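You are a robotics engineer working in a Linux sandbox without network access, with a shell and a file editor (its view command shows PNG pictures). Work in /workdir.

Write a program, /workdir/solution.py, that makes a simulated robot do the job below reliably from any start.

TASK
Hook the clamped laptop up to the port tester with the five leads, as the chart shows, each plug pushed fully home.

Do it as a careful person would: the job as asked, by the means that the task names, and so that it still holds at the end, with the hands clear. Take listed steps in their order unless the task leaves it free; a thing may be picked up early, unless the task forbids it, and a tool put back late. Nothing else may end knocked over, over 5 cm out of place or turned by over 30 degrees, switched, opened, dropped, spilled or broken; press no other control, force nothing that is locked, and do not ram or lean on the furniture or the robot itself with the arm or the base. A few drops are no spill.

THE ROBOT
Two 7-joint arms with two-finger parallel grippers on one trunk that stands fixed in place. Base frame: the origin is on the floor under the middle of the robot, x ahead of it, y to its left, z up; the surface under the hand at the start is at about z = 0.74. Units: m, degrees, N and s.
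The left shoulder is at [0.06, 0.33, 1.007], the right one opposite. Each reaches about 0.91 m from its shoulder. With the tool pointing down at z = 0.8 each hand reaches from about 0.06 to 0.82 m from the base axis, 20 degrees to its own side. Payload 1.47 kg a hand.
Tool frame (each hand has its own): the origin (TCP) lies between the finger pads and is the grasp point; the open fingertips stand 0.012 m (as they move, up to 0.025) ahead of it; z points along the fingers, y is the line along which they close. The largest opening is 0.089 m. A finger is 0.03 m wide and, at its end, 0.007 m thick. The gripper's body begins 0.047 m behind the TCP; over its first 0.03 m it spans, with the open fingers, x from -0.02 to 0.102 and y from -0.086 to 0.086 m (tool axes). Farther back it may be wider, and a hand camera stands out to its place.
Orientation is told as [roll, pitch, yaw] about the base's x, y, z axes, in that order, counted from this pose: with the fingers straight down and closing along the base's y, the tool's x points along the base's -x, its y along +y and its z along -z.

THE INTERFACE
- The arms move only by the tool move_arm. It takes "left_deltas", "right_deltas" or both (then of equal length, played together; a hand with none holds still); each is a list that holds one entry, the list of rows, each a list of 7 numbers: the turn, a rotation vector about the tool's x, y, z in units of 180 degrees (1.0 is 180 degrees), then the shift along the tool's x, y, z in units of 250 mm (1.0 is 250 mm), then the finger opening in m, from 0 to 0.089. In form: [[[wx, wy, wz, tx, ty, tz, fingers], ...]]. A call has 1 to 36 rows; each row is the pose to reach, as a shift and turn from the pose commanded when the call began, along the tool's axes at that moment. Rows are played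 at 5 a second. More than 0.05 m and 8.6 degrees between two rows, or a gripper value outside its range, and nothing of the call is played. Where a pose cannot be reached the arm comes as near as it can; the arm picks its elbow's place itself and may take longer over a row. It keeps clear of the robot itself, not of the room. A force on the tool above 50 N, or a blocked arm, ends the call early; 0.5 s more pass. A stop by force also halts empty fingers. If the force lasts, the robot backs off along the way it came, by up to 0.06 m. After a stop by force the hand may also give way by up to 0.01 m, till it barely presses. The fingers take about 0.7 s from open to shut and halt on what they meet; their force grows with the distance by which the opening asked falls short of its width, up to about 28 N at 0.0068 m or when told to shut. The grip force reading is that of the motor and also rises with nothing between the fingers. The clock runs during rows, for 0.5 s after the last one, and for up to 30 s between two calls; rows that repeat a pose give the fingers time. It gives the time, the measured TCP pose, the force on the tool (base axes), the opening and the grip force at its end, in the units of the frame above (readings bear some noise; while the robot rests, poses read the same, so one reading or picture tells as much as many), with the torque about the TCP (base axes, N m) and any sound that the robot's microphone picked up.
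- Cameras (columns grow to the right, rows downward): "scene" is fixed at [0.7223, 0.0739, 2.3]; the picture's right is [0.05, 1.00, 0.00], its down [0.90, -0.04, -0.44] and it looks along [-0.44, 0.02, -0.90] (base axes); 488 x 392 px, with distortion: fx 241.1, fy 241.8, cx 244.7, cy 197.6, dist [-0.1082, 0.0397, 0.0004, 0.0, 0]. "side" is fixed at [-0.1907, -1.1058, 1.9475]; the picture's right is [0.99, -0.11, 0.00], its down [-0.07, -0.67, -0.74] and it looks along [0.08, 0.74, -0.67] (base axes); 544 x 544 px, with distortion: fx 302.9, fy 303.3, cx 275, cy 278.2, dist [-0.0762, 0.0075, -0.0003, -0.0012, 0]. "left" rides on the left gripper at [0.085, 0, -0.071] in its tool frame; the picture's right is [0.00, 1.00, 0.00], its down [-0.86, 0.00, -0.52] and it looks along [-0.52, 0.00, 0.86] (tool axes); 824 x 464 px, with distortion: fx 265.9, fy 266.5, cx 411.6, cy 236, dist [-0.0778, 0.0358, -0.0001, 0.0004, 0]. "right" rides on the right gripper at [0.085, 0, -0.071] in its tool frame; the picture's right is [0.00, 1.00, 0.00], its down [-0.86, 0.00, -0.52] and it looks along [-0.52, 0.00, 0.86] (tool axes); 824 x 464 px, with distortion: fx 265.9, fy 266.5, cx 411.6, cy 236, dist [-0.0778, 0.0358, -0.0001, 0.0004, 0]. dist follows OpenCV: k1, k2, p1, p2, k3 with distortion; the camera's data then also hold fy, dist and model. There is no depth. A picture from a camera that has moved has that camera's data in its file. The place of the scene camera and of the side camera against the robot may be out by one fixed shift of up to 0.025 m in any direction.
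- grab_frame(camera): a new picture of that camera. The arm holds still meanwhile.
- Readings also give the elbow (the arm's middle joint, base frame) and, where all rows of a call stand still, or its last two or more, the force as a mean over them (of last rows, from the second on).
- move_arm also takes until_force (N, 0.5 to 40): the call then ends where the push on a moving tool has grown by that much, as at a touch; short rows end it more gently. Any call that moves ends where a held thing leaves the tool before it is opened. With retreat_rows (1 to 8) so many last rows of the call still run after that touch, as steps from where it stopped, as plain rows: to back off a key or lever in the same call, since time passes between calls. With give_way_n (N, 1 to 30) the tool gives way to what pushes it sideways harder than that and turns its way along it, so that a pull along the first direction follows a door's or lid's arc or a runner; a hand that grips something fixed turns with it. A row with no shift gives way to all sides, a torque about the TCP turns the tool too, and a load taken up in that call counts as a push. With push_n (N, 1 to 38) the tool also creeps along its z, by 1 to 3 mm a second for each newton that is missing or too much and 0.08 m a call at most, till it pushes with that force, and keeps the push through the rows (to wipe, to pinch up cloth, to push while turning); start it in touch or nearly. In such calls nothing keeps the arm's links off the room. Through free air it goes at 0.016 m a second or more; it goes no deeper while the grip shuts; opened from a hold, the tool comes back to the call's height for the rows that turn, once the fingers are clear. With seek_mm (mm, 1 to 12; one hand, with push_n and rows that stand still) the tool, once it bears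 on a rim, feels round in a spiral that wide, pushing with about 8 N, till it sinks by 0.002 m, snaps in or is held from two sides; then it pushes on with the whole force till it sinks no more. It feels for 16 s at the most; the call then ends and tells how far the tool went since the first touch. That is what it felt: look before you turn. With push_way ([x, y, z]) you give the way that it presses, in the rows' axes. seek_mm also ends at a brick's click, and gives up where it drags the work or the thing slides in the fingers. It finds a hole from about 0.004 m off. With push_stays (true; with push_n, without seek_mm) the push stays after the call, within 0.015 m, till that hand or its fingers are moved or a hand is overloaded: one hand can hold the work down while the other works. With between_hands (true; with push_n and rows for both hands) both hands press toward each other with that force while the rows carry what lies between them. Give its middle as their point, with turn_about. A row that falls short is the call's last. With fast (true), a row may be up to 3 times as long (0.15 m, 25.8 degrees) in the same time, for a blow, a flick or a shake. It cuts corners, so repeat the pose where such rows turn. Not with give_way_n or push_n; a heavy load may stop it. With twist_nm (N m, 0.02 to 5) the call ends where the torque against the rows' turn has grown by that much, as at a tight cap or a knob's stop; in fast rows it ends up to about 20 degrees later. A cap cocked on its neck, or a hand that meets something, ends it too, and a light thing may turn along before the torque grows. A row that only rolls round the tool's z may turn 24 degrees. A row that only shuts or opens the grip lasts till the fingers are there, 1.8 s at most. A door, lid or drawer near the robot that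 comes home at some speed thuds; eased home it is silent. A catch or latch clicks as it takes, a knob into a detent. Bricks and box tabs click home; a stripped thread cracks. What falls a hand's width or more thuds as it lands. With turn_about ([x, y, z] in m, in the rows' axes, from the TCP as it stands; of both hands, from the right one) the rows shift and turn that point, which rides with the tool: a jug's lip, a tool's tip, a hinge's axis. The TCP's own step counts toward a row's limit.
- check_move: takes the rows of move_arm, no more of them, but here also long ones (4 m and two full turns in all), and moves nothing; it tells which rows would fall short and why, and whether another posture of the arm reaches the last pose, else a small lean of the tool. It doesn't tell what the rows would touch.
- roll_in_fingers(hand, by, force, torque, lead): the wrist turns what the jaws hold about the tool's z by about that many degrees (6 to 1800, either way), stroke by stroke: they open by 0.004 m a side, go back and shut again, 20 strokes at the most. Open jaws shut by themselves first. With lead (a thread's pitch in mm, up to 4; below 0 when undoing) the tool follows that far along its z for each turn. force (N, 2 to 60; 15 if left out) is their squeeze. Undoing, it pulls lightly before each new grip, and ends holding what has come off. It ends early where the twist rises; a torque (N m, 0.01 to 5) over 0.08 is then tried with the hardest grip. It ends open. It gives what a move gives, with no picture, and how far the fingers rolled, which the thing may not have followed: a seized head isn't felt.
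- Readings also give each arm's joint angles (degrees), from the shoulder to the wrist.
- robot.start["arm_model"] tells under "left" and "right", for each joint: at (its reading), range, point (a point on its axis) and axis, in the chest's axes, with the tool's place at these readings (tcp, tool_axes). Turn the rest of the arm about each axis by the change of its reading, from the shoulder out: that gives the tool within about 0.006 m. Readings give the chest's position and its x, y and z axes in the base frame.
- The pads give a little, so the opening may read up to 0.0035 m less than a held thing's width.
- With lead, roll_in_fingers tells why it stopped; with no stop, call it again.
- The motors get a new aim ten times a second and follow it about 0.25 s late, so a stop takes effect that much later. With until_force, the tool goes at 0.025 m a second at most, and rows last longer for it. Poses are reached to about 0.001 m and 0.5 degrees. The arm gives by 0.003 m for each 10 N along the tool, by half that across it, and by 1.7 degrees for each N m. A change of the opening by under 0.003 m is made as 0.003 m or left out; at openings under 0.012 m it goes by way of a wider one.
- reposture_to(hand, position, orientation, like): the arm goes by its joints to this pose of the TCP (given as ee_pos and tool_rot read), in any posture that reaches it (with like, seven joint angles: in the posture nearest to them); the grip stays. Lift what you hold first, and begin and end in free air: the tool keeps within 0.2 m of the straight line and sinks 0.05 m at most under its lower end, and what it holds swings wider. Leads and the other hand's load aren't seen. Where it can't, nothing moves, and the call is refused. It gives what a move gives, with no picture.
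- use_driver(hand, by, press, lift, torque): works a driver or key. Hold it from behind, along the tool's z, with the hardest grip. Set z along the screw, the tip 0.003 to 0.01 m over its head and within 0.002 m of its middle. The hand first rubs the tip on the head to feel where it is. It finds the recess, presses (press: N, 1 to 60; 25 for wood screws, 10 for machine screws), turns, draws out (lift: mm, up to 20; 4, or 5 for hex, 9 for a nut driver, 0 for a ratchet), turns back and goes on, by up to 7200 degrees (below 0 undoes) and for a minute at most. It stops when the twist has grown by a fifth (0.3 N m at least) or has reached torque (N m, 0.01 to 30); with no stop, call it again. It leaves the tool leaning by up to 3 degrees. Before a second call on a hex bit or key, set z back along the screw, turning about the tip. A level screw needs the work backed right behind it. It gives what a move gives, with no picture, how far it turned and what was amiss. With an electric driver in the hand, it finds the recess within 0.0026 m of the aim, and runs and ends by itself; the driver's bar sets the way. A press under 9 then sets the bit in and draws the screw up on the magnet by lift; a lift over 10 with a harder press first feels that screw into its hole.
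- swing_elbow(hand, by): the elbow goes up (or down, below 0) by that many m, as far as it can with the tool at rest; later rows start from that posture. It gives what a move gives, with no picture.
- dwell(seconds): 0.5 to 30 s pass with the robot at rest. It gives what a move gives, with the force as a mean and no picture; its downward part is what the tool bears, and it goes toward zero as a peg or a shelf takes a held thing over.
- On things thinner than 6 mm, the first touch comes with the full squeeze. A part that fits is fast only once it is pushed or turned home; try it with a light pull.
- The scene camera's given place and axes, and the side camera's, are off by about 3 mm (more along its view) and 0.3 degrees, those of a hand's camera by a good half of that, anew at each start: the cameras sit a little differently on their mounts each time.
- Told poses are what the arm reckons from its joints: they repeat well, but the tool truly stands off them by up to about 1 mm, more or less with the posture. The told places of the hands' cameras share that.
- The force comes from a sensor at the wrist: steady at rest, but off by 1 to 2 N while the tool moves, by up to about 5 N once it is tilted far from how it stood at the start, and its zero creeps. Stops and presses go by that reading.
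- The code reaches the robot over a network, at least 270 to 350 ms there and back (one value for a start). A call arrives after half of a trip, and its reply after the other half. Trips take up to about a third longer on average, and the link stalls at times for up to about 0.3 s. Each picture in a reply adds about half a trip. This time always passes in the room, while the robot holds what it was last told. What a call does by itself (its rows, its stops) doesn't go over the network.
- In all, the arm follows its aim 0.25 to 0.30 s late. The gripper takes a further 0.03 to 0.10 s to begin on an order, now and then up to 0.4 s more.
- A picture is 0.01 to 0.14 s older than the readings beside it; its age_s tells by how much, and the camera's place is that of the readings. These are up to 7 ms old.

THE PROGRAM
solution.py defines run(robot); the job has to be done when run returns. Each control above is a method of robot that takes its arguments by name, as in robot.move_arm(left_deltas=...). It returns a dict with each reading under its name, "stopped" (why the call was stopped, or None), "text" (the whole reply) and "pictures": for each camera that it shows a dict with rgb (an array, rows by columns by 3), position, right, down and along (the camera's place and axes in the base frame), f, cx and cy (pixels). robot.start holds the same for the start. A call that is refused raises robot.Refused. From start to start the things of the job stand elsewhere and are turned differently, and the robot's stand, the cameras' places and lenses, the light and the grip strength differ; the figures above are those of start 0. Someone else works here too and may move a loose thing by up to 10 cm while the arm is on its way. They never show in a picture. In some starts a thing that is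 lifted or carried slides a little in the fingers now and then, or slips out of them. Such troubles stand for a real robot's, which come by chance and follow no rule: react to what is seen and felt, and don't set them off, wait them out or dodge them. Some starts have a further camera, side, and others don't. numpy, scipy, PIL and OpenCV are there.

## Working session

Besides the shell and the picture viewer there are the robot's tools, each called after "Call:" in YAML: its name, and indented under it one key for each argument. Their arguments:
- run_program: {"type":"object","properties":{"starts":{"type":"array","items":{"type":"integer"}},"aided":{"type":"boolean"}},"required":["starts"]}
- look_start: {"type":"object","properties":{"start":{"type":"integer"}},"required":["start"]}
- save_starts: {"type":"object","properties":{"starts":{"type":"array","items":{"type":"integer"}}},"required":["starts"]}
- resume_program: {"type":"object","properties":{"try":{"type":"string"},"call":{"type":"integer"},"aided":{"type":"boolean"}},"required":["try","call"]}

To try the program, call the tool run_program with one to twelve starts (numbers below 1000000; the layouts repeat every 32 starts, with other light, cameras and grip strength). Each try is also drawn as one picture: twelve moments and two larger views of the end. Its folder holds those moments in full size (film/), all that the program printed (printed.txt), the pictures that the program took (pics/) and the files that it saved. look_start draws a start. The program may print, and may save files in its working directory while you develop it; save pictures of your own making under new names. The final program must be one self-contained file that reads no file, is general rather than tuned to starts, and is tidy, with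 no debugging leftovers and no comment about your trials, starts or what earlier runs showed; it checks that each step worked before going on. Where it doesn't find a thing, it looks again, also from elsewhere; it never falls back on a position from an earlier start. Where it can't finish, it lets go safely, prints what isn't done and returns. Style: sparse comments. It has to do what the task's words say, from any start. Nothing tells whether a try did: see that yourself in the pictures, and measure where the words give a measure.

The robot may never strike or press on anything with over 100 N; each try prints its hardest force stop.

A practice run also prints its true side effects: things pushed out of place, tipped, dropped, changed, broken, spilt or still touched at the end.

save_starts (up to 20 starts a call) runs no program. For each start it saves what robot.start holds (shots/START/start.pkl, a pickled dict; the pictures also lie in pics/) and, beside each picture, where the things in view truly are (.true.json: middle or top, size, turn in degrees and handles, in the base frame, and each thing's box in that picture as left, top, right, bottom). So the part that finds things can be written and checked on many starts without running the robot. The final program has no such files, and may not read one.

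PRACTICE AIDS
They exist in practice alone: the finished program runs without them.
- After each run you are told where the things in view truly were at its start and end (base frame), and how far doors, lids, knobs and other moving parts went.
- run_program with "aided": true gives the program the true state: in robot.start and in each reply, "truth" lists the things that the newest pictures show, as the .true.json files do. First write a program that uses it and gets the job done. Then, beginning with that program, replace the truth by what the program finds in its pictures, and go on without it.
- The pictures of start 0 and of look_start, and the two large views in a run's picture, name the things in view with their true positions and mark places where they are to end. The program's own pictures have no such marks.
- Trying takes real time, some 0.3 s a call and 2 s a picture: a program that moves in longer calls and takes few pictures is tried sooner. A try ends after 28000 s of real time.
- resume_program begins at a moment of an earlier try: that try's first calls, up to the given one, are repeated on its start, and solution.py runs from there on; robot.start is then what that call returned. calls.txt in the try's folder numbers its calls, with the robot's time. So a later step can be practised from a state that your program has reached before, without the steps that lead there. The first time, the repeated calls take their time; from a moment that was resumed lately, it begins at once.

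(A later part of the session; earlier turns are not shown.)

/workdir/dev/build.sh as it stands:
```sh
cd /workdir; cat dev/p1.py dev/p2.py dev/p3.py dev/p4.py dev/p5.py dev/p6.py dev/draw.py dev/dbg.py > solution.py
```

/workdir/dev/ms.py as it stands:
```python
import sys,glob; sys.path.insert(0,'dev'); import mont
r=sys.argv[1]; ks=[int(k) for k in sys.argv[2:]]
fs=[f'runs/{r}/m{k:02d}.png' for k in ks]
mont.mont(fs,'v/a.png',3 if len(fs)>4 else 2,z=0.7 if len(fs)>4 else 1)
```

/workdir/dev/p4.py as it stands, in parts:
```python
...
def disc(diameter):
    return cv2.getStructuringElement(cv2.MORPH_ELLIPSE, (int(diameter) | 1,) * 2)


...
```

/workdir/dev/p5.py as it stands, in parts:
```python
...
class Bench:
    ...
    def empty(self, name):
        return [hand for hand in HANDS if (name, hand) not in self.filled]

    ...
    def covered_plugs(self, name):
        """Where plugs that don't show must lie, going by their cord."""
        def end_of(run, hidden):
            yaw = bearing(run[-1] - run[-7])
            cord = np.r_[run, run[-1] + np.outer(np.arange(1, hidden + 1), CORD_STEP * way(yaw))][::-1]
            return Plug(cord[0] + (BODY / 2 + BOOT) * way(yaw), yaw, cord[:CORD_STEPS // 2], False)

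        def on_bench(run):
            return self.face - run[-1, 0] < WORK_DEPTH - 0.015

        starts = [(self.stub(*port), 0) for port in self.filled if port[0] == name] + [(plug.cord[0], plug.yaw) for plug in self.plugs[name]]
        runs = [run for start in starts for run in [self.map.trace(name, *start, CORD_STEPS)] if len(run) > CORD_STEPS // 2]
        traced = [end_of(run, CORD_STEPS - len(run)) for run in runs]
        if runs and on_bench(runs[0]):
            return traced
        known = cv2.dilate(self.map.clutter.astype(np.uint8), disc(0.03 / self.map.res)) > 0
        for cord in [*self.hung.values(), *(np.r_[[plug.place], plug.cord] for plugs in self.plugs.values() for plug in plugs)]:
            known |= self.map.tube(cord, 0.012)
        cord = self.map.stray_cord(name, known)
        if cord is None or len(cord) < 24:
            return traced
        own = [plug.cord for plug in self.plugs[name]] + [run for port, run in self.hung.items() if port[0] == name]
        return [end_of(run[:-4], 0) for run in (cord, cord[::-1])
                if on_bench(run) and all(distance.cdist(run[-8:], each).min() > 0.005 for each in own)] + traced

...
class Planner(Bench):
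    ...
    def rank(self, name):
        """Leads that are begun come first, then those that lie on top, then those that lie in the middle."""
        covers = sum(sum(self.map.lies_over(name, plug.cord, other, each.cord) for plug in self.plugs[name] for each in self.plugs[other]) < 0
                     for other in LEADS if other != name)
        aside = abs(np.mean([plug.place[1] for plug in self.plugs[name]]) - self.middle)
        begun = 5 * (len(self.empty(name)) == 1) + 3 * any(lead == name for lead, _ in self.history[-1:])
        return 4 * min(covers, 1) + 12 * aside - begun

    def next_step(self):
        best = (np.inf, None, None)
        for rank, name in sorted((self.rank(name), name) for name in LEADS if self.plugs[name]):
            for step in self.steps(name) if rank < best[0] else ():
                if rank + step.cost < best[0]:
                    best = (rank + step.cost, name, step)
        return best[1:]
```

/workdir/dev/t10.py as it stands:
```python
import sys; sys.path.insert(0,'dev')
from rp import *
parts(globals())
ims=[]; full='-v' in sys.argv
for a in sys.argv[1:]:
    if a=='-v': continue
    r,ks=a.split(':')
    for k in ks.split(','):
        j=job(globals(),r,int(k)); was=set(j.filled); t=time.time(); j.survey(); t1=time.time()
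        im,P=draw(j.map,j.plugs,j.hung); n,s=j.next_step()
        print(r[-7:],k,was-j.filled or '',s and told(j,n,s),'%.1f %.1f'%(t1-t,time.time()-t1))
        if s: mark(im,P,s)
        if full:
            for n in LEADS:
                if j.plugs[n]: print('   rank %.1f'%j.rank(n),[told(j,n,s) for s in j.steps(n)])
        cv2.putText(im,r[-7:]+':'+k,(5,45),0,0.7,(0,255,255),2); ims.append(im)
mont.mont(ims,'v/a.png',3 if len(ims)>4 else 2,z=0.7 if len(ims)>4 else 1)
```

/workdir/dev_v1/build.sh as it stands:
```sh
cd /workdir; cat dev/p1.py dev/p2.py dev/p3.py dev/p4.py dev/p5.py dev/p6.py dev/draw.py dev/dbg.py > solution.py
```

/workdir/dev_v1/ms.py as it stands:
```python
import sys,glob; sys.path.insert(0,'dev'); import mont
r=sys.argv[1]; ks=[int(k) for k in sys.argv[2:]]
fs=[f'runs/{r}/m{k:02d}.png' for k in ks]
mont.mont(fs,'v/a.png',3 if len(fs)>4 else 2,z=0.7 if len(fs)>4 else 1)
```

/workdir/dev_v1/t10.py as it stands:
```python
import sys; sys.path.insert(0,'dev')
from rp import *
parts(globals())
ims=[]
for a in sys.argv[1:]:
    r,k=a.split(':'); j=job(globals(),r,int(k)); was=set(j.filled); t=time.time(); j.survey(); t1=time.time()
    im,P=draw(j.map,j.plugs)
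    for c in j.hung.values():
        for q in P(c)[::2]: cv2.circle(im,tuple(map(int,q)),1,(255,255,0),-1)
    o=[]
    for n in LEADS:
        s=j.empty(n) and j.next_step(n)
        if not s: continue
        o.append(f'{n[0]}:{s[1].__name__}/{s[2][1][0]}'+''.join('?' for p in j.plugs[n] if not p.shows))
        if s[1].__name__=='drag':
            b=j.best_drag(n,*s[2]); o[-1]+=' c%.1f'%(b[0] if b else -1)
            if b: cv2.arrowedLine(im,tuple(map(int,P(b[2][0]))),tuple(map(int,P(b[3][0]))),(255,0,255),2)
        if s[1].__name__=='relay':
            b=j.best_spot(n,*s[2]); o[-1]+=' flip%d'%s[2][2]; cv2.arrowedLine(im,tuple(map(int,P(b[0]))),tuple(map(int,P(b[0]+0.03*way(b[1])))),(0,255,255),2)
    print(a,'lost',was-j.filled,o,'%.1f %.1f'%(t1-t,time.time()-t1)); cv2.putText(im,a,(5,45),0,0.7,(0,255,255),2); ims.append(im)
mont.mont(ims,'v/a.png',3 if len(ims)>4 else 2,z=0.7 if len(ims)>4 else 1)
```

View /workdir/v/a.png

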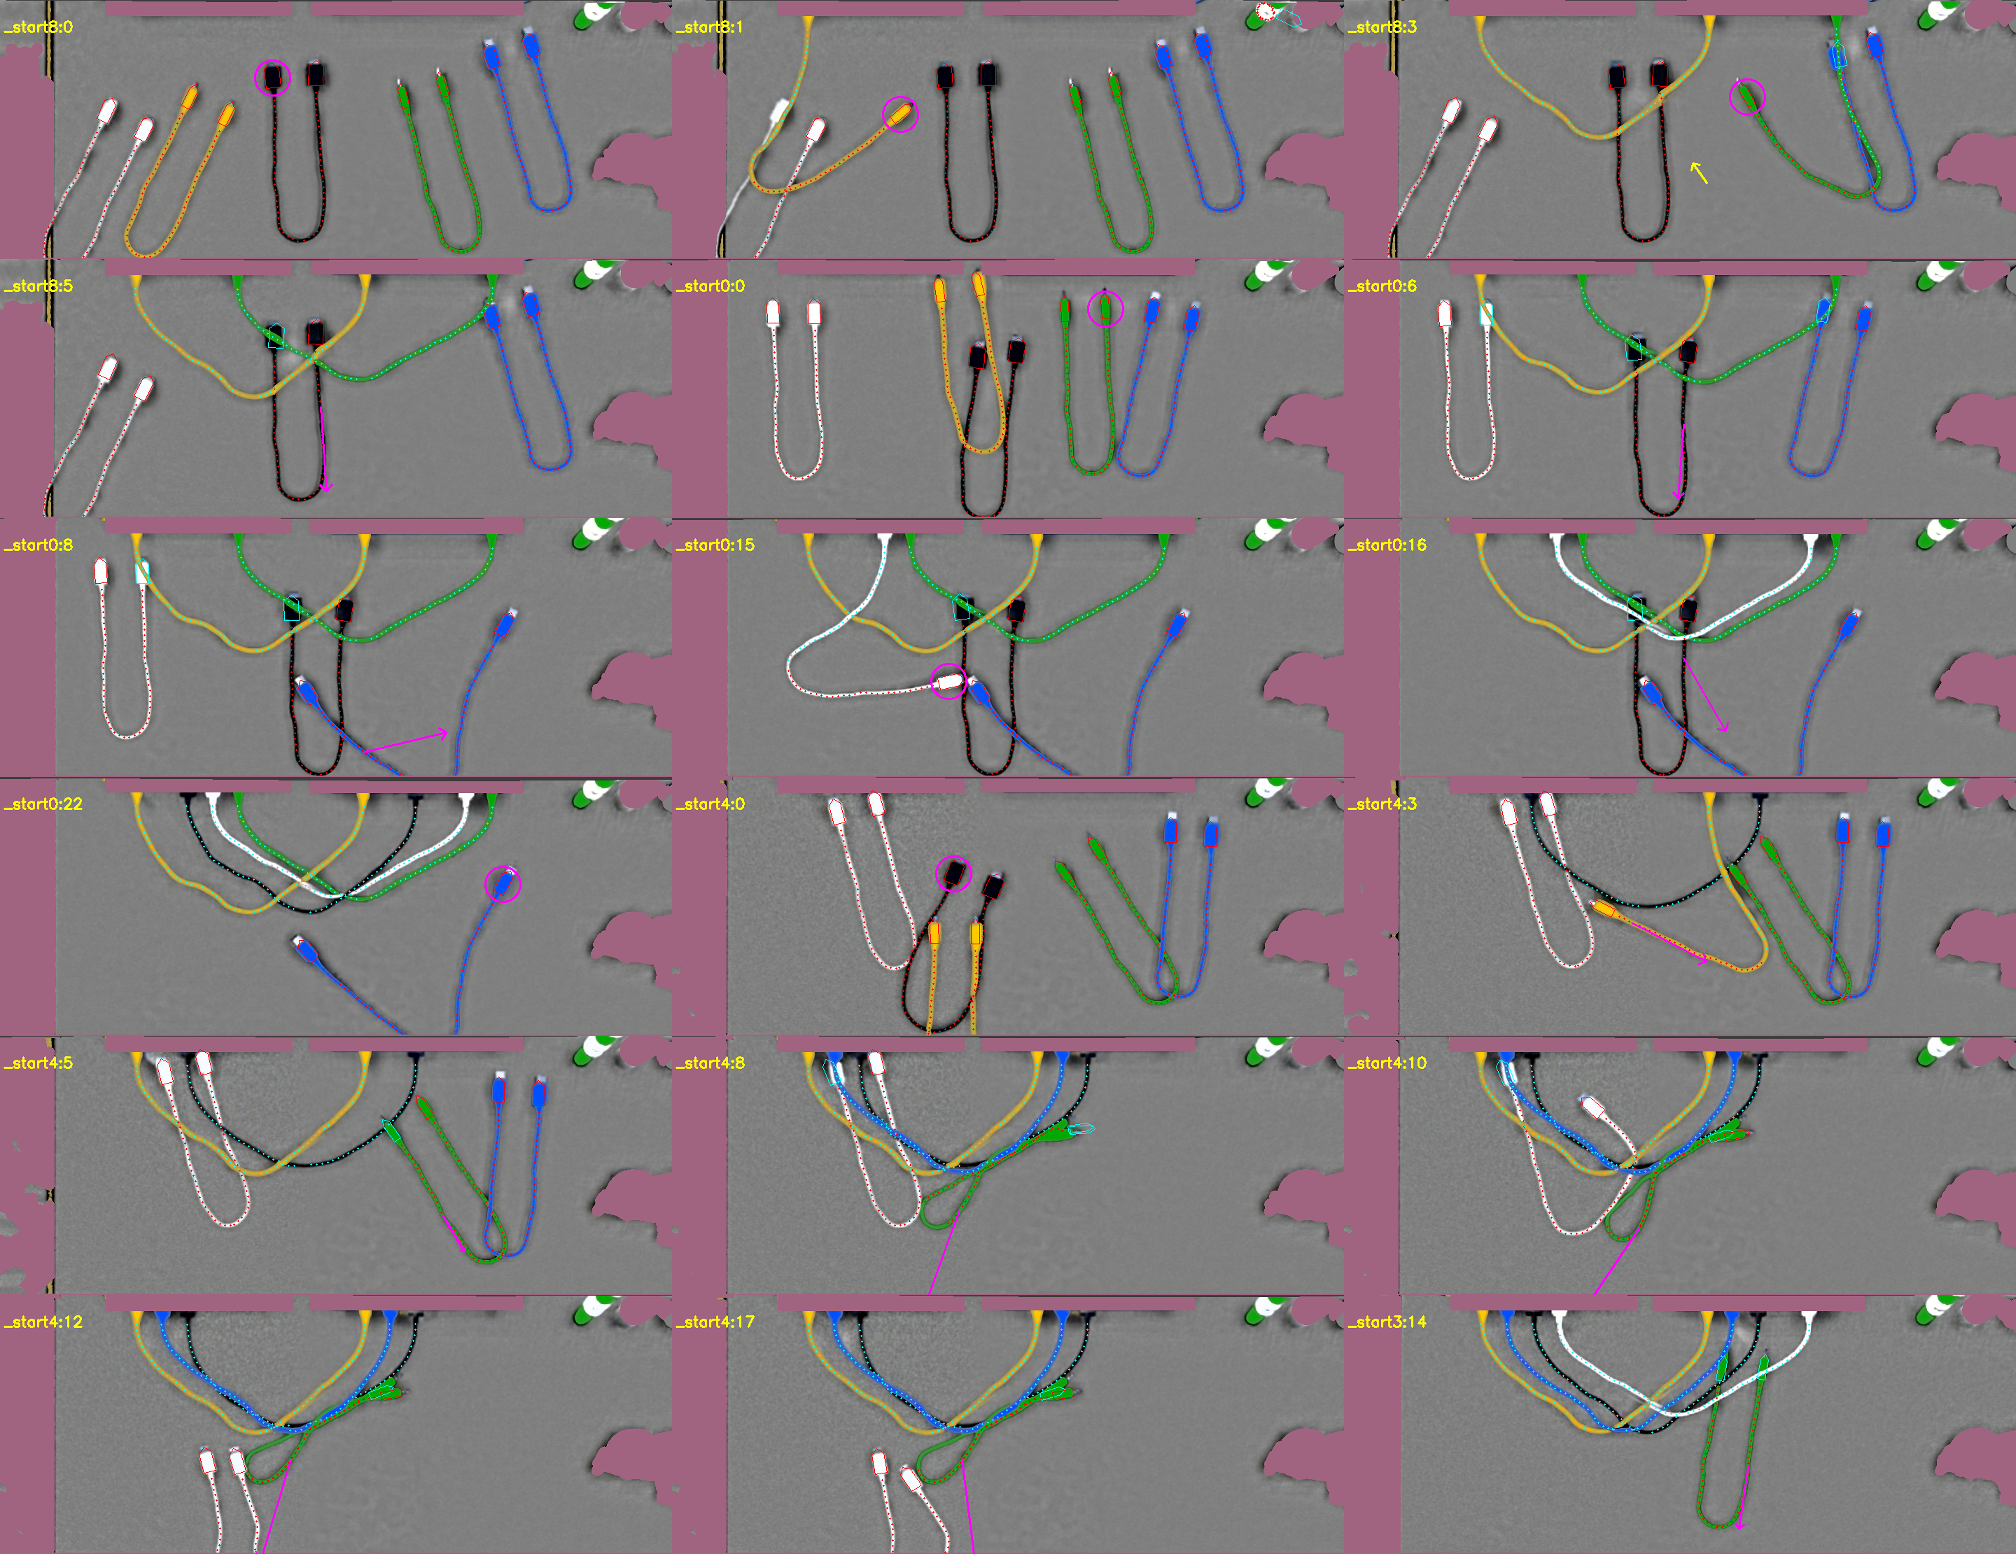

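```bash
cd /workdir && python - <<'E'
s=open('dev/p5.py').read()
s=s.replace("known = cv2.dilate(self.map.clutter.astype(np.uint8), disc(0.03 / self.map.res)) > 0\n","known = (cv2.dilate(self.map.clutter.astype(np.uint8), disc(0.03 / self.map.res)) > 0) | (self.face - self.map.grid[..., 0] < 0.06)\n")
s=s.replace("""        begun = 5 * (len(self.empty(name)) == 1) + 3 * any(lead == name for lead, _ in self.history[-1:])
        return 4 * min(covers, 1) + 12 * aside - begun""","""        begun = 8 * (len(self.empty(name)) == 1) + 5 * any(lead == name for lead, _ in self.history[-1:])
        return 5 * min(covers, 1) + 20 * aside - begun""")
s=s.replace("""                if rank + step.cost < best[0]:
                    best = (rank + step.cost, name, step)""","""                total = rank + step.cost + 2 * max(0, step.cost - 4.5)
                if total < best[0]:
                    best = (total, name, step)""")
open('dev/p5.py','w').write(s)
E
python dev/t10.py -v 017_start0:0 017_start4:0 017_start3:0 | cut -c1-520; sh dev/build.sh
```

```text
_start0 0  drag video c2.0 left (0.28 0.02 6)>(0.36 0.20 -40) 1.2 1.7
   rank 5.6 ['plug_in power c4.2 (0.03 0.06 7) left', "relay power c6.3 (0.03 0.06 7) ('left', 0, -15) >(0.23 0.07 35)", 'drag power c4.2 left (0.12 0.05 4)>(0.15 0.05 4)', 'drag power c1.4 right (0.06 -0.01 11)>(0.09 -0.01 12)']
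   rank 5.5 ["relay network c3.2 (0.06 -0.25 -11) ('right', 0, -15) >(0.24 0.07 35)", 'drag network c4.3 right (0.12 -0.23 -11)>(0.15 -0.23 -12)', 'plug_in network c5.2 (0.07 -0.30 -11) right', "relay network c5.0 (0.07 -0.30 -11) ('right', 0, -15) >(0.23 -0.08 -15)", 'drag network c4.2 right (0.22 -0.27 -8)>(0.28 -0.26 -11)']
   rank 0.5 ["relay video c3.3 (0.12 0.00 -3) ('left', 0, 0) >(0.23 0.08 35)", 'drag video c2.0 left (0.28 0.02 6)>(0.36 0.20 -40)', 'plug_in video c4.2 (0.11 -0.05 -9) right', "relay video c6.4 (0.11 -0.05 -9) ('right', 0, -15) >(0.24 0.08 -35)", 'drag video c5.2 right (0.28 -0.04 0)>(0.39 -0.11 11)']
   rank 5.3 ['plug_in data c5.2 (0.06 0.30 3) left', "relay data c4.8 (0.06 0.30 3) ('left', 0, -15) >(0.23 0.08 35)", 'drag data c4.2 left (0.20 0.29 0)>(0.26 0.29 1)', "relay data c3.4 (0.06 0.24 2) ('left', 0, -15) >(0.20 -0.08 -15)", 'drag data c4.2 left (0.22 0.23 4)>(0.27 0.22 4)']
   rank 3.0 ['plug_in sound c0.2 (0.06 -0.12 2) left', "relay sound c1.8 (0.06 -0.12 2) ('right', 0, -15) >(0.23 0.07 35)", 'drag sound c4.1 right (0.20 -0.12 0)>(0.24 -0.12 1)', 'plug_in sound c0.1 (0.05 -0.18 3) right', "relay sound c5.0 (0.05 -0.18 3) ('right', 0, -15) >(0.23 -0.08 -15)", 'drag sound c4.2 right (0.18 -0.19 3)>(0.21 -0.19 3)']
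_start4 0  plug_in video c0.2 (0.12 0.04 -21) left 1.2 1.8
   rank 5.7 ["relay power c4.9 (0.20 0.06 1) ('left', 0, 0) >(0.26 0.05 35)", 'drag power c1.8 left (0.25 0.07 -3)>(0.29 0.07 -1)', "relay power c4.7 (0.21 0.01 1) ('right', 0, 0) >(0.23 -0.05 -35)", 'drag power c10.3 right (0.33 0.01 1)>(0.36 0.01 -2)']
   rank 6.0 ["relay network c3.8 (0.06 -0.27 -0) ('right', 0, -15) >(0.28 -0.03 -15)", 'drag network c5.2 right (0.16 -0.27 -5)>(0.21 -0.26 -4)', 'plug_in network c5.2 (0.07 -0.33 1) right', "relay network c4.7 (0.07 -0.33 1) ('right', 0, -15) >(0.23 -0.05 -35)", 'drag network c4.2 right (0.11 -0.33 -6)>(0.21 -0.33 -1)']
   rank 0.2 ['plug_in video c0.2 (0.12 0.04 -21) left', "relay video c4.7 (0.12 0.04 -21) ('right', 0, -15) >(0.23 -0.06 35)", 'drag video c4.4 left (0.31 0.11 20)>(0.34 0.12 -20)', 'plug_in video c0.2 (0.14 -0.02 -24) right', "relay video c1.7 (0.14 -0.02 -24) ('right', 0, -15) >(0.23 -0.05 -35)", 'drag video c10.6 right (0.33 0.03 -46)>(0.35 0.05 -19)']
   rank 3.5 ['plug_in data c9.1 (0.03 0.20 15) left', "relay data c6.2 (0.03 0.20 15) ('left', 0, -15) >(0.23 -0.06 35)", 'drag data c4.2 left (0.16 0.17 10)>(0.23 0.16 14)', 'drag data c1.2 left (0.06 0.14 15)>(0.12 0.12 15)']
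   rank 2.9 ['plug_in sound c0.3 (0.12 -0.12 36) left', "relay sound c1.7 (0.12 -0.12 36) ('right', 0, -15) >(0.23 -0.06 35)", 'drag sound c4.1 right (0.24 -0.19 29)>(0.28 -0.22 31)', 'plug_in sound c0.1 (0.08 -0.17 33) right', "relay sound c4.7 (0.08 -0.17 33) ('right', 0, -15) >(0.23 -0.05 -35)", 'drag sound c4.2 right (0.12 -0.19 31)>(0.16 -0.22 33)']
_start3 0  plug_in video c0.2 (0.11 0.01 -40) left 1.2 1.9
   rank 7.4 ['plug_in power c0.1 (0.09 0.15 12) left', "relay power c5.2 (0.09 0.15 12) ('left', 0, -15) >(0.28 0.00 -15)", 'drag power c4.1 left (0.13 0.14 12)>(0.18 0.13 12)', 'plug_in power c0.2 (0.07 0.09 19) right', "relay power c1.6 (0.07 0.09 19) ('left', 0, -15) >(0.24 -0.02 -35)", 'drag power c4.2 left (0.11 0.08 14)>(0.14 0.07 18)']
   rank 5.8 ["relay network c3.6 (0.07 -0.26 10) ('right', 0, -15) >(0.26 -0.02 35)", 'drag network c4.5 right (0.11 -0.27 5)>(0.25 -0.23 -10)', 'drag network c1.2 right (0.10 -0.32 2)>(0.15 -0.33 9)']
   rank 0.3 ['plug_in video c0.2 (0.11 0.01 -40) left', "relay video c1.7 (0.11 0.01 -40) ('right', 0, -15) >(0.26 -0.02 35)", 'drag video c4.7 left (0.28 0.16 -13)>(0.30 0.18 -43)', 'plug_in video c0.2 (0.16 -0.03 -40) right', "relay video c4.5 (0.16 -0.03 -40) ('right', 0, -15) >(0.23 -0.01 -35)", 'drag video c4.2 right (0.20 -0.01 -40)>(0.22 0.01 -40)']
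   rank 5.2 ['plug_in data c5.2 (0.05 0.28 -33) left', "relay data c4.7 (0.05 0.28 -33) ('left', 0, -15) >(0.26 -0.02 35)", 'drag data c4.5 left (0.08 0.31 -33)>(0.11 0.32 -28)', "relay data c2.1 (0.08 0.24 -35) ('left', 0, -15) >(0.24 -0.02 -35)", 'drag data c4.4 left (0.12 0.26 -35)>(0.21 0.28 -19)']
   rank 2.6 ['plug_in sound c0.2 (0.08 -0.10 -10) left', "relay sound c1.7 (0.08 -0.10 -10) ('right', 0, -15) >(0.23 -0.04 35)", 'drag sound c4.2 right (0.24 -0.07 1)>(0.27 -0.07 -10)', 'plug_in sound c0.1 (0.09 -0.16 -10) right', "relay sound c4.6 (0.09 -0.16 -10) ('right', 0, -15) >(0.24 -0.02 -35)", 'drag sound c4.1 right (0.24 -0.14 -6)>(0.28 -0.13 -9)']
```

Call:
run_program:
  starts: [0,4,7,9,2,8]

```text
start 0: the program ran to its end; ended at 647 s after 325 calls; force stops 0; side effects: none; picture: runs/018_start0/film.png
truly, at the start (base frame, m): power lead middle [0.479, 0.014, 0.743]; power plug middle [0.607, 0.062, 0.746], turned -84.0 degrees; power plug middle [0.617, 0.005, 0.746], turned -81.0 degrees; network lead middle [0.443, -0.24, 0.743]; network plug middle [0.582, -0.24, 0.747], turned -102.0 degrees; network plug middle [0.57, -0.297, 0.747], turned -102.0 degrees; video lead middle [0.385, -0.005, 0.744]; video plug middle [0.514, 0.007, 0.746], turned -97.0 degrees; video plug middle [0.523, -0.047, 0.746], turned -97.0 degrees; data lead middle [0.438, 0.265, 0.743]; data plug middle [0.571, 0.298, 0.745], turned -88.0 degrees; data plug middle [0.573, 0.24, 0.745], turned -88.0 degrees; sound lead middle [0.45, -0.151, 0.743]; sound plug middle [0.586, -0.115, 0.745], turned -87.0 degrees; sound plug middle [0.588, -0.173, 0.745], turned -87.0 degrees
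truly, at the end (base frame, m): power lead middle [0.518, 0.076, 0.76]; power plug middle [0.621, 0.242, 0.782], turned -89.0 degrees; power plug middle [0.621, -0.084, 0.782], turned -90.0 degrees; network lead middle [0.518, 0.045, 0.765]; network plug middle [0.622, 0.209, 0.782], turned -90.0 degrees; network plug middle [0.622, -0.117, 0.782], turned -90.0 degrees; video lead middle [0.524, 0.023, 0.761]; video plug middle [0.62, 0.176, 0.782], turned -90.0 degrees; video plug middle [0.62, -0.15, 0.782], turned -90.0 degrees; data lead middle [0.53, -0.036, 0.766]; data plug middle [0.62, 0.143, 0.782], turned -90.0 degrees; data plug middle [0.621, -0.216, 0.782], turned -90.0 degrees; sound lead middle [0.53, -0.069, 0.763]; sound plug middle [0.623, 0.11, 0.782], turned -89.0 degrees; sound plug middle [0.623, -0.249, 0.782], turned -90.0 degrees; swab tube middle [0.625, -0.387, 0.784], turned -90.0 degrees
10 filled  dv dv rv Iv dv dv dv6 Iv Ip dp dp Ip ds ds Is Is dd rd Id Id dn rn In In

start 4: the program ran to its end; ended at 775 s after 381 calls; force stops 0; side effects: none; picture: runs/018_start4/film.png
truly, at the start (base frame, m): power lead middle [0.298, -0.005, 0.741]; power plug middle [0.433, 0.02, 0.746], turned -92.0 degrees; power plug middle [0.431, -0.038, 0.746], turned -92.0 degrees; network lead middle [0.439, -0.336, 0.744]; network plug middle [0.577, -0.317, 0.747], turned -92.0 degrees; network plug middle [0.572, -0.374, 0.747], turned -92.0 degrees; video lead middle [0.383, 0.006, 0.745]; video plug middle [0.518, -0.008, 0.746], turned -112.0 degrees; video plug middle [0.497, -0.062, 0.746], turned -112.0 degrees; data lead middle [0.479, 0.096, 0.743]; data plug middle [0.6, 0.159, 0.745], turned -75.0 degrees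; data plug middle [0.615, 0.103, 0.745], turned -75.0 degrees; sound lead middle [0.421, -0.259, 0.744]; sound plug middle [0.52, -0.162, 0.745], turned -54.0 degrees; sound plug middle [0.554, -0.21, 0.745], turned -58.0 degrees; swab tube middle [0.625, -0.437, 0.784], turned -90.0 degrees
truly, at the end (base frame, m): power lead middle [0.519, 0.029, 0.76]; power plug middle [0.621, 0.193, 0.782], turned -89.0 degrees; power plug middle [0.621, -0.134, 0.782], turned -90.0 degrees; network lead middle [0.465, -0.172, 0.746]; network plug middle [0.561, -0.292, 0.747], turned -150.0 degrees; network plug middle [0.452, -0.152, 0.748], turned 61.0 degrees; video lead middle [0.519, -0.037, 0.759]; video plug middle [0.62, 0.127, 0.782], turned -90.0 degrees; video plug middle [0.62, -0.199, 0.782], turned -91.0 degrees; data lead middle [0.53, -0.085, 0.766]; data plug middle [0.62, 0.094, 0.782], turned -90.0 degrees; data plug middle [0.621, -0.266, 0.782], turned -90.0 degrees; sound lead middle [0.53, -0.12, 0.762]; sound plug middle [0.623, 0.061, 0.782], turned -89.0 degrees; sound plug middle [0.623, -0.298, 0.782], turned -91.0 degrees; screen cloth middle [0.425, -0.575, 0.756], its own corners [[0.397, -0.458, 0.741], [0.429, -0.552, 0.741], [0.515, -0.7, 0.743], [0.36, -0.547, 0.742]], 28% lying open
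8 filled  Iv Iv Ip dp Ip ds Is Is dd dd rd Id Id dn4 rn dn^ dn^ dn^ dn^ rn! rn! dn4^ dn4 rn! dn4 rn^! rn! dn4^ dn4^ dn4^ dn4 rn!

start 7: the program ran to its end; ended at 555 s after 289 calls; force stops 0; side effects: none; picture: runs/018_start7/film.png
truly, at the start (base frame, m): power lead middle [0.417, 0.219, 0.743]; power plug middle [0.549, 0.262, 0.746], turned -81.0 degrees; power plug middle [0.553, 0.2, 0.746], turned -83.0 degrees; network lead middle [0.492, -0.262, 0.743]; network plug middle [0.602, -0.176, 0.747], turned -64.0 degrees; network plug middle [0.628, -0.228, 0.747], turned -64.0 degrees; video lead middle [0.506, 0.069, 0.744]; video plug middle [0.618, 0.145, 0.746], turned -73.0 degrees; video plug middle [0.643, 0.092, 0.746], turned -71.0 degrees; data lead middle [0.526, 0.197, 0.744]; data plug middle [0.628, 0.277, 0.745], turned -71.0 degrees; data plug middle [0.666, 0.228, 0.745], turned -65.0 degrees; sound lead middle [0.46, 0.037, 0.744]; sound plug middle [0.6, 0.027, 0.746], turned -101.0 degrees; sound plug middle [0.584, -0.027, 0.745], turned -106.0 degrees; swab tube middle [0.675, -0.287, 0.784], turned -90.0 degrees
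truly, at the end (base frame, m): power lead middle [0.567, 0.173, 0.761]; power plug middle [0.67, 0.342, 0.782], turned -88.0 degrees; power plug middle [0.671, 0.016, 0.782], turned -90.0 degrees; network lead middle [0.569, 0.145, 0.764]; network plug middle [0.673, 0.309, 0.782], turned -90.0 degrees; network plug middle [0.672, -0.017, 0.782], turned -90.0 degrees; video lead middle [0.57, 0.113, 0.757]; video plug middle [0.67, 0.276, 0.781], turned -89.0 degrees; video plug middle [0.67, -0.05, 0.782], turned -90.0 degrees; data lead middle [0.58, 0.063, 0.764]; data plug middle [0.67, 0.243, 0.782], turned -89.0 degrees; data plug middle [0.67, -0.116, 0.782], turned -90.0 degrees; sound lead middle [0.58, 0.03, 0.762]; sound plug middle [0.673, 0.21, 0.782], turned -90.0 degrees; sound plug middle [0.673, -0.149, 0.782], turned -90.0 degrees; screen cloth middle [0.491, -0.102, 0.749], its own corners [[0.533, 0.097, 0.757], [0.503, -0.098, 0.741], [0.578, -0.261, 0.743], [0.344, -0.124, 0.741]], 50% lying open
10 filled  Iv Iv (nosnap) ds Is Is dd dd rd Id Id Ip Ip dn dn dn rn dn In In!! dn In

start 9: the program ran to its end; ended at 751 s after 369 calls; force stops 0; side effects: none; picture: runs/018_start9/film.png
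truly, at the start (base frame, m): power lead middle [0.473, 0.009, 0.744]; power plug middle [0.563, 0.112, 0.746], turned -52.0 degrees; power plug middle [0.598, 0.067, 0.746], turned -54.0 degrees; network lead middle [0.433, -0.314, 0.743]; network plug middle [0.552, -0.241, 0.747], turned -70.0 degrees; network plug middle [0.571, -0.295, 0.747], turned -70.0 degrees; video lead middle [0.405, 0.015, 0.745]; video plug middle [0.532, 0.059, 0.746], turned -81.0 degrees; video plug middle [0.544, 0.004, 0.746], turned -89.0 degrees; data lead middle [0.341, 0.22, 0.743]; data plug middle [0.47, 0.268, 0.745], turned -82.0 degrees; data plug middle [0.478, 0.211, 0.745], turned -82.0 degrees; sound lead middle [0.435, -0.039, 0.744]; sound plug middle [0.573, -0.041, 0.746], turned -106.0 degrees; sound plug middle [0.563, -0.098, 0.745], turned -101.0 degrees; swab tube middle [0.625, -0.387, 0.784], turned -90.0 degrees
truly, at the end (base frame, m): power lead middle [0.52, 0.081, 0.761]; power plug middle [0.621, 0.243, 0.782], turned -91.0 degrees; power plug middle [0.621, -0.084, 0.782], turned -90.0 degrees; network lead middle [0.518, 0.046, 0.764]; network plug middle [0.622, 0.21, 0.782], turned -90.0 degrees; network plug middle [0.623, -0.117, 0.782], turned -90.0 degrees; video lead middle [0.522, 0.024, 0.76]; video plug middle [0.62, 0.176, 0.782], turned -89.0 degrees; video plug middle [0.62, -0.149, 0.782], turned -90.0 degrees; data lead middle [0.531, -0.035, 0.764]; data plug middle [0.62, 0.143, 0.782], turned -90.0 degrees; data plug middle [0.621, -0.216, 0.782], turned -90.0 degrees; sound lead middle [0.529, -0.071, 0.76]; sound plug middle [0.623, 0.11, 0.782], turned -89.0 degrees; sound plug middle [0.623, -0.249, 0.782], turned -91.0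 degrees; swab tube middle [0.625, -0.387, 0.784], turned -90.0 degrees
10 filled  Is Is dv dv dv dv dv rv Iv Iv dp dp dp4 rp Ip Ip rd Id Id dn dn dn dn dn rn In dn In

start 2: the program ran to its end; ended at 938 s after 451 calls; force stops 0; side effects: none; picture: runs/018_start2/film.png
truly, at the start (base frame, m): power lead middle [0.524, 0.046, 0.743]; power plug middle [0.659, 0.069, 0.746], turned -92.0 degrees; power plug middle [0.657, 0.011, 0.746], turned -92.0 degrees; network lead middle [0.443, -0.361, 0.743]; network plug middle [0.558, -0.283, 0.747], turned -68.0 degrees; network plug middle [0.58, -0.337, 0.747], turned -68.0 degrees; video lead middle [0.427, -0.106, 0.744]; video plug middle [0.529, -0.049, 0.746], turned -90.0 degrees; video plug middle [0.579, -0.1, 0.746], turned -82.0 degrees; data lead middle [0.381, 0.181, 0.743]; data plug middle [0.518, 0.173, 0.745], turned -105.0 degrees; data plug middle [0.502, 0.118, 0.745], turned -105.0 degrees; sound lead middle [0.487, -0.155, 0.743]; sound plug middle [0.631, -0.148, 0.745], turned -101.0 degrees; sound plug middle [0.612, -0.205, 0.745], turned -89.0 degrees
truly, at the end (base frame, m): power lead middle [0.436, -0.218, 0.743]; power plug middle [0.547, -0.068, 0.746], turned -41.0 degrees; power plug middle [0.547, -0.288, 0.746], turned -59.0 degrees; network lead middle [0.475, -0.453, 0.743]; network plug middle [0.567, -0.356, 0.747], turned -49.0 degrees; network plug middle [0.582, -0.366, 0.747], turned -40.0 degrees; video lead middle [0.468, -0.23, 0.753]; video plug middle [0.455, -0.095, 0.75], turned -54.0 degrees; video plug middle [0.67, -0.249, 0.782], turned -91.0 degrees; data lead middle [0.381, 0.181, 0.743]; data plug middle [0.518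, 0.173, 0.745], turned -105.0 degrees; data plug middle [0.502, 0.118, 0.745], turned -105.0 degrees; sound lead middle [0.528, -0.323, 0.743]; sound plug middle [0.603, -0.212, 0.745], turned -21.0 degrees; sound plug middle [0.614, -0.221, 0.745], turned -30.0 degrees
1 filled  Iv Iv (nosnap) (nosnap)!!^ Iv (nosnap)!! dv dv dv rv! dv5 dv6 rv! dv6 rv6! dv6 rv! dv6 dv6 dv5 dv rv Iv (nosnap)!!^ rv Iv (nosnap)!! dv Iv (nosnap)!! Iv4 (nosnap)!! dv rv rv5 dv5 Iv (nosnap)!! dv5 rv

start 8: the program ran to its end; ended at 741 s after 374 calls; force stops 0; side effects: none; picture: runs/018_start8/film.png
truly, at the start (base frame, m): power lead middle [0.382, 0.103, 0.743]; power plug middle [0.516, 0.073, 0.746], turned -115.0 degrees; power plug middle [0.491, 0.02, 0.746], turned -115.0 degrees; network lead middle [0.45, -0.422, 0.743]; network plug middle [0.572, -0.355, 0.747], turned -73.0 degrees; network plug middle [0.589, -0.411, 0.747], turned -73.0 degrees; video lead middle [0.412, -0.081, 0.743]; video plug middle [0.545, -0.046, 0.746], turned -87.0 degrees; video plug middle [0.547, -0.104, 0.746], turned -87.0 degrees; data lead middle [0.36, 0.223, 0.743]; data plug middle [0.493, 0.189, 0.745], turned -116.0 degrees; data plug middle [0.467, 0.137, 0.745], turned -116.0 degrees; sound lead middle [0.393, -0.293, 0.743]; sound plug middle [0.517, -0.229, 0.745], turned -75.0 degrees; sound plug middle [0.533, -0.285, 0.745], turned -75.0 degrees; swab tube middle [0.625, -0.487, 0.784], turned -90.0 degrees
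truly, at the end (base frame, m): power lead middle [0.523, -0.024, 0.762]; power plug middle [0.621, 0.143, 0.782], turned -90.0 degrees; power plug middle [0.621, -0.184, 0.782], turned -90.0 degrees; network lead middle [0.519, -0.052, 0.763]; network plug middle [0.622, 0.11, 0.782], turned -90.0 degrees; network plug middle [0.622, -0.216, 0.782], turned -92.0 degrees; video lead middle [0.521, -0.076, 0.766]; video plug middle [0.62, 0.076, 0.782], turned -90.0 degrees; video plug middle [0.62, -0.25, 0.783], turned -90.0 degrees; data lead middle [0.531, -0.137, 0.764]; data plug middle [0.62, 0.043, 0.782], turned -90.0 degrees; data plug middle [0.621, -0.316, 0.782], turned -90.0 degrees; sound lead middle [0.528, -0.166, 0.761]; sound plug middle [0.623, 0.01, 0.782], turned -89.0 degrees; sound plug middle [0.623, -0.348, 0.782], turned -91.0 degrees; swab tube middle [0.625, -0.487, 0.784], turned -90.0 degrees
10 filled  Iv Iv (nosnap) Ip? Ip Is rs Is rd Id Id (nosnap) (nosnap)!! dn dn dn dn dn rn In In dd11 dd5 dd5 dd6 dd5 (unseated) Id dv4^ rv6 Iv
```

```bash
cd /workdir && for s in 2 7 8; do echo == $s; grep -v reposture runs/018_start$s/log.txt | head -48 | cut -c1-150; done; python dev/ms.py 018_start7 10 11 12 13 14 15 16 17 18 19 20 21
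```

```text
== 2
0 t=18 call 11 plug_in video c0.2 (0.11 -0.01 4) right
1 t=48 call 25 plug_in video c0.2 (0.14 0.05 54) left
   push 26 [-1.722 -1.996 -8.8  ] None
   push 33 [ 5.478 -0.996 -4.3  ] None
   !! insert failed
   lower rest 0.0085
2 t=97 call 49 plug_in video c0.3 (0.22 0.04 56) left
   push 26 [-4.522 -2.096 -3.7  ] None
   !! opening 0.0
   !! insert failed
3 t=132 call 67 drag video c1.6 right (0.10 0.07 45)>(0.21 -0.01 42)
4 t=156 call 78 drag video c2.1 left (0.17 0.01 63)>(0.24 -0.01 30)
5 t=176 call 89 drag video c1.9 right (0.25 -0.12 -87)>(0.27 -0.21 -106)
6 t=199 call 100 relay video c3.0 (0.23 -0.06 66) ('left', 0, 0) >(0.23 0.00 35)
   !! opening 0.0231
   !! opening 0.0231
   !! pick failed
7 t=223 call 111 drag video c5.1 right (0.24 -0.17 -86)>(0.24 -0.20 -93)
8 t=243 call 122 drag video c5.5 right (0.24 -0.21 -89)>(0.26 -0.22 -104)
9 t=264 call 133 relay video c3.1 (0.25 -0.12 76) ('left', 0, 0) >(0.23 -0.02 35)
   !! opening 0.0228
   !! opening 0.0228
   !! pick failed
10 t=292 call 144 drag video c6.4 right (0.23 -0.23 -71)>(0.24 -0.25 -90)
11 t=313 call 155 relay video c6.1 (0.24 -0.12 71) ('left', 0, 0) >(0.23 -0.02 35)
   !! opening 0.0237
   !! opening 0.0237
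   !! pick failed
12 t=332 call 165 drag video c6.4 right (0.19 -0.31 -48)>(0.17 -0.33 -71)
13 t=352 call 176 relay video c3.1 (0.22 -0.14 80) ('left', 0, 0) >(0.23 -0.03 35)
   !! opening 0.0228
   !! opening 0.0228
   !! pick failed
14 t=375 call 187 drag video c6.1 right (0.17 -0.30 -52)>(0.16 -0.33 -73)
15 t=396 call 198 drag video c6.1 right (0.15 -0.32 -54)>(0.14 -0.35 -71)
16 t=416 call 209 drag video c5.3 right (0.15 -0.29 -53)>(0.14 -0.44 -77)
17 t=438 call 220 drag video c2.3 right (0.14 -0.40 -13)>(0.10 -0.42 -25)
18 t=462 call 232 relay video c1.5 (0.15 -0.39 148) ('right', 180, -15) >(0.23 0.00 35)
19 t=490 call 246 plug_in video c0.3 (0.23 -0.00 30) left
   push 26 [-12.022  -2.496  -6.   ] None
   !! insert failed
   lower rest 0.0033
20 t=551 call 268 relay video c1.5 (0.22 0.00 35) ('right', 0, -15) >(0.23 0.00 35)
21 t=579 call 283 plug_in video c2.3 (0.23 -0.00 31) left
   push 26 [ 2.778 -2.896 -6.5  ] None
   !! opening 0.0
   !! insert failed
22 t=614 call 301 drag video c1.1 left (0.06 0.12 30)>(0.11 0.10 18)
== 7
0 t=18 call 11 plug_in video c0.1 (0.04 -0.01 17) right
1 t=44 call 25 plug_in video c0.1 (0.05 0.05 37) left
   push 26 [-4.707 -0.008 -1.2  ] None
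   push 33 [-4.407  0.192  0.3  ] snap
2 t=81 call 44 drag sound c1.4 right (0.26 -0.14 9)>(0.39 -0.17 9)
3 t=102 call 55 plug_in sound c0.3 (0.23 -0.15 11) right
4 t=130 call 69 plug_in sound c0.3 (0.20 -0.09 73) left
5 t=162 call 84 drag data c2.1 left (0.21 0.03 11)>(0.37 -0.16 39)
6 t=185 call 95 drag data c1.4 left (0.25 -0.05 39)>(0.29 -0.12 54)
7 t=205 call 106 relay data c3.2 (0.26 0.02 45) ('left', 0, 0) >(0.23 0.04 35)
8 t=230 call 120 plug_in data c0.3 (0.23 0.04 31) left
   push 26 [ 2.722 -0.008  0.2  ] snap
9 t=262 call 135 plug_in data c0.3 (0.22 -0.09 -69) right
10 t=291 call 150 plug_in power c0.2 (0.14 0.16 9) left
11 t=321 call 164 plug_in power c0.2 (0.20 -0.02 -80) right
12 t=351 call 179 drag network c1.2 right (0.10 -0.36 22)>(0.16 -0.39 28)
13 t=370 call 190 drag network c1.2 right (0.19 -0.41 21)>(0.21 -0.42 29)
14 t=387 call 201 drag network c1.5 right (0.20 -0.43 17)>(0.23 -0.42 17)
15 t=404 call 212 relay network c2.5 (0.10 -0.29 22) ('right', 0, -15) >(0.22 -0.03 35)
16 t=429 call 226 drag network c1.1 right (0.12 -0.38 -50)>(0.14 -0.35 -50)
17 t=446 call 237 plug_in network c0.3 (0.11 -0.39 -57) right
18 t=474 call 251 plug_in network c0.3 (0.22 -0.04 75) left
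  !! heard thud call 258
  !! stopped stopped in row 6 (left hand): the held thing left the tool; the commanded pose is now the measured one call 258
   !! opening 0.0
   !! insert failed
19 t=497 call 262 drag network c1.4 left (0.18 -0.06 65)>(0.26 -0.22 64)
20 t=520 call 273 plug_in network c0.4 (0.22 -0.12 56) left
== 8
0 t=18 call 11 plug_in video c0.2 (0.09 0.05 5) left
1 t=46 call 25 plug_in video c0.2 (0.08 -0.01 -37) right
   push 26 [-9.386 -0.42  -1.1  ] None
  !! stopped stopped in row 5 (right hand): it sank and bears again, or is held from two sides; the commanded pose is now t call 37
2 t=82 call 42 plug_in power c0.1 (0.12 0.17 -26) left
  !! survey 3 misses ['data']
3 t=109 call 56 plug_in power c0.2 (0.14 0.11 -47) right
4 t=140 call 71 plug_in sound c0.1 (0.11 -0.19 16) right
5 t=168 call 85 relay sound c1.5 (0.12 -0.14 30) ('right', 0, -15) >(0.23 0.00 35)
6 t=193 call 99 plug_in sound c0.3 (0.23 0.00 84) left
7 t=225 call 114 relay data c1.5 (0.17 0.23 -26) ('left', 0, -15) >(0.23 0.00 -35)
8 t=251 call 128 plug_in data c0.2 (0.14 0.29 25) left
   push 26 [ 3.945 -0.506  0.3  ] snap
9 t=279 call 142 plug_in data c0.3 (0.23 -0.00 -79) right
  !! reach 150 right hand out of reach, approached as far as the arm can: row 11 (row 11: joint 1, 3, 7 at its end (1 is at the shoulder); short by 0.
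  !! reach 151 right hand out of reach, approached as far as the arm can: row 4 (row 4: joint 1, 3, 7 at its end (1 is at the shoulder); short by 0.01
  !! reach 152 right hand out of reach, approached as far as the arm can: row 18 (row 18: joint 1, 3, 7 at its end (1 is at the shoulder); short by 0.
   push 26 [-7.24  3.58  9.5 ] None
  !! reach 153 right hand out of reach, approached as far as the arm can: row 2 (row 2: joint 1, 3, 7 at its end (1 is at the shoulder); short by 0.00
  !! stopped stopped in row 5 (right hand): it sank and bears again, or is held from two sides; the commanded pose is now t call 154
  !! reach 154 right hand out of reach, approached as far as the arm can: row 5 (row 5: joint 1, 3, 7 at its end (1 is at the shoulder); short by 0.0 
  !! reach 156 right hand out of reach, approached as far as the arm can: row 1 (row 1: joint 1, 3, 7 at its end (1 is at the shoulder); short by 0.00
  !! stopped stopped in row 10 (right hand): the held thing left the tool; the commanded pose is now the measured one call 158
  !! reach 158 right hand out of reach, approached as far as the arm can: row 9 (row 9: joint 1, 3, 7 at its end (1 is at the shoulder); short by 0.00
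   push 33 [5.66 6.98 3.6 ] None
  !! reach 159 right hand out of reach, approached as far as the arm can: row 6 (row 6: joint 1, 3, 7 at its end (1 is at the shoulder); short by 0.00
   !! insert failed
10 t=333 call 165 drag network c1.4 right (0.10 -0.34 16)>(0.15 -0.34 13)
11 t=353 call 176 drag network c1.3 right (0.14 -0.35 10)>(0.17 -0.35 11)
12 t=374 call 187 drag network c1.1 right (0.26 -0.35 -14)>(0.29 -0.36 5)
13 t=394 call 198 drag network c1.1 right (0.22 -0.36 1)>(0.25 -0.36 5)
14 t=414 call 209 drag network c1.3 right (0.32 -0.35 -28)>(0.35 -0.35 -5)
15 t=434 call 220 relay network c1.7 (0.16 -0.28 7) ('right', 0, -15) >(0.24 -0.03 35)
16 t=462 call 235 plug_in network c0.3 (0.20 -0.36 -45) right
17 t=493 call 249 plug_in network c0.3 (0.24 -0.02 86) left
18 t=524 call 264 drag data c10.7 right (0.17 -0.04 -40)>(0.19 -0.02 -53)
19 t=548 call 276 drag data c5.4 right (0.20 -0.01 -62)>(0.20 0.02 -55)
20 t=567 call 287 drag data c5.4 right (0.21 0.01 -58)>(0.21 0.04 -56)
21 t=587 call 298 drag data c5.5 right (0.23 0.03 -64)>(0.22 0.06 -57)
22 t=607 call 309 drag data c5.4 right (0.20 0.01 -44)>(0.30 0.16 -55)
  !! heard pop call 315
  !! unseated {('video', 'right')}
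23 t=631 call 321 plug_in data c0.4 (0.30 0.03 -103) right
24 t=665 call 337 drag video c3.9 right (0.09 -0.00 -27)>(0.11 0.02 -100)
   lower rest 0.0033
25 t=681 call 345 relay video c6.0 (0.14 -0.16 -132) ('right', 0, 0) >(0.23 0.00 -35)
26 t=708 call 359 plug_in video c0.3 (0.23 -0.01 -52) right
```

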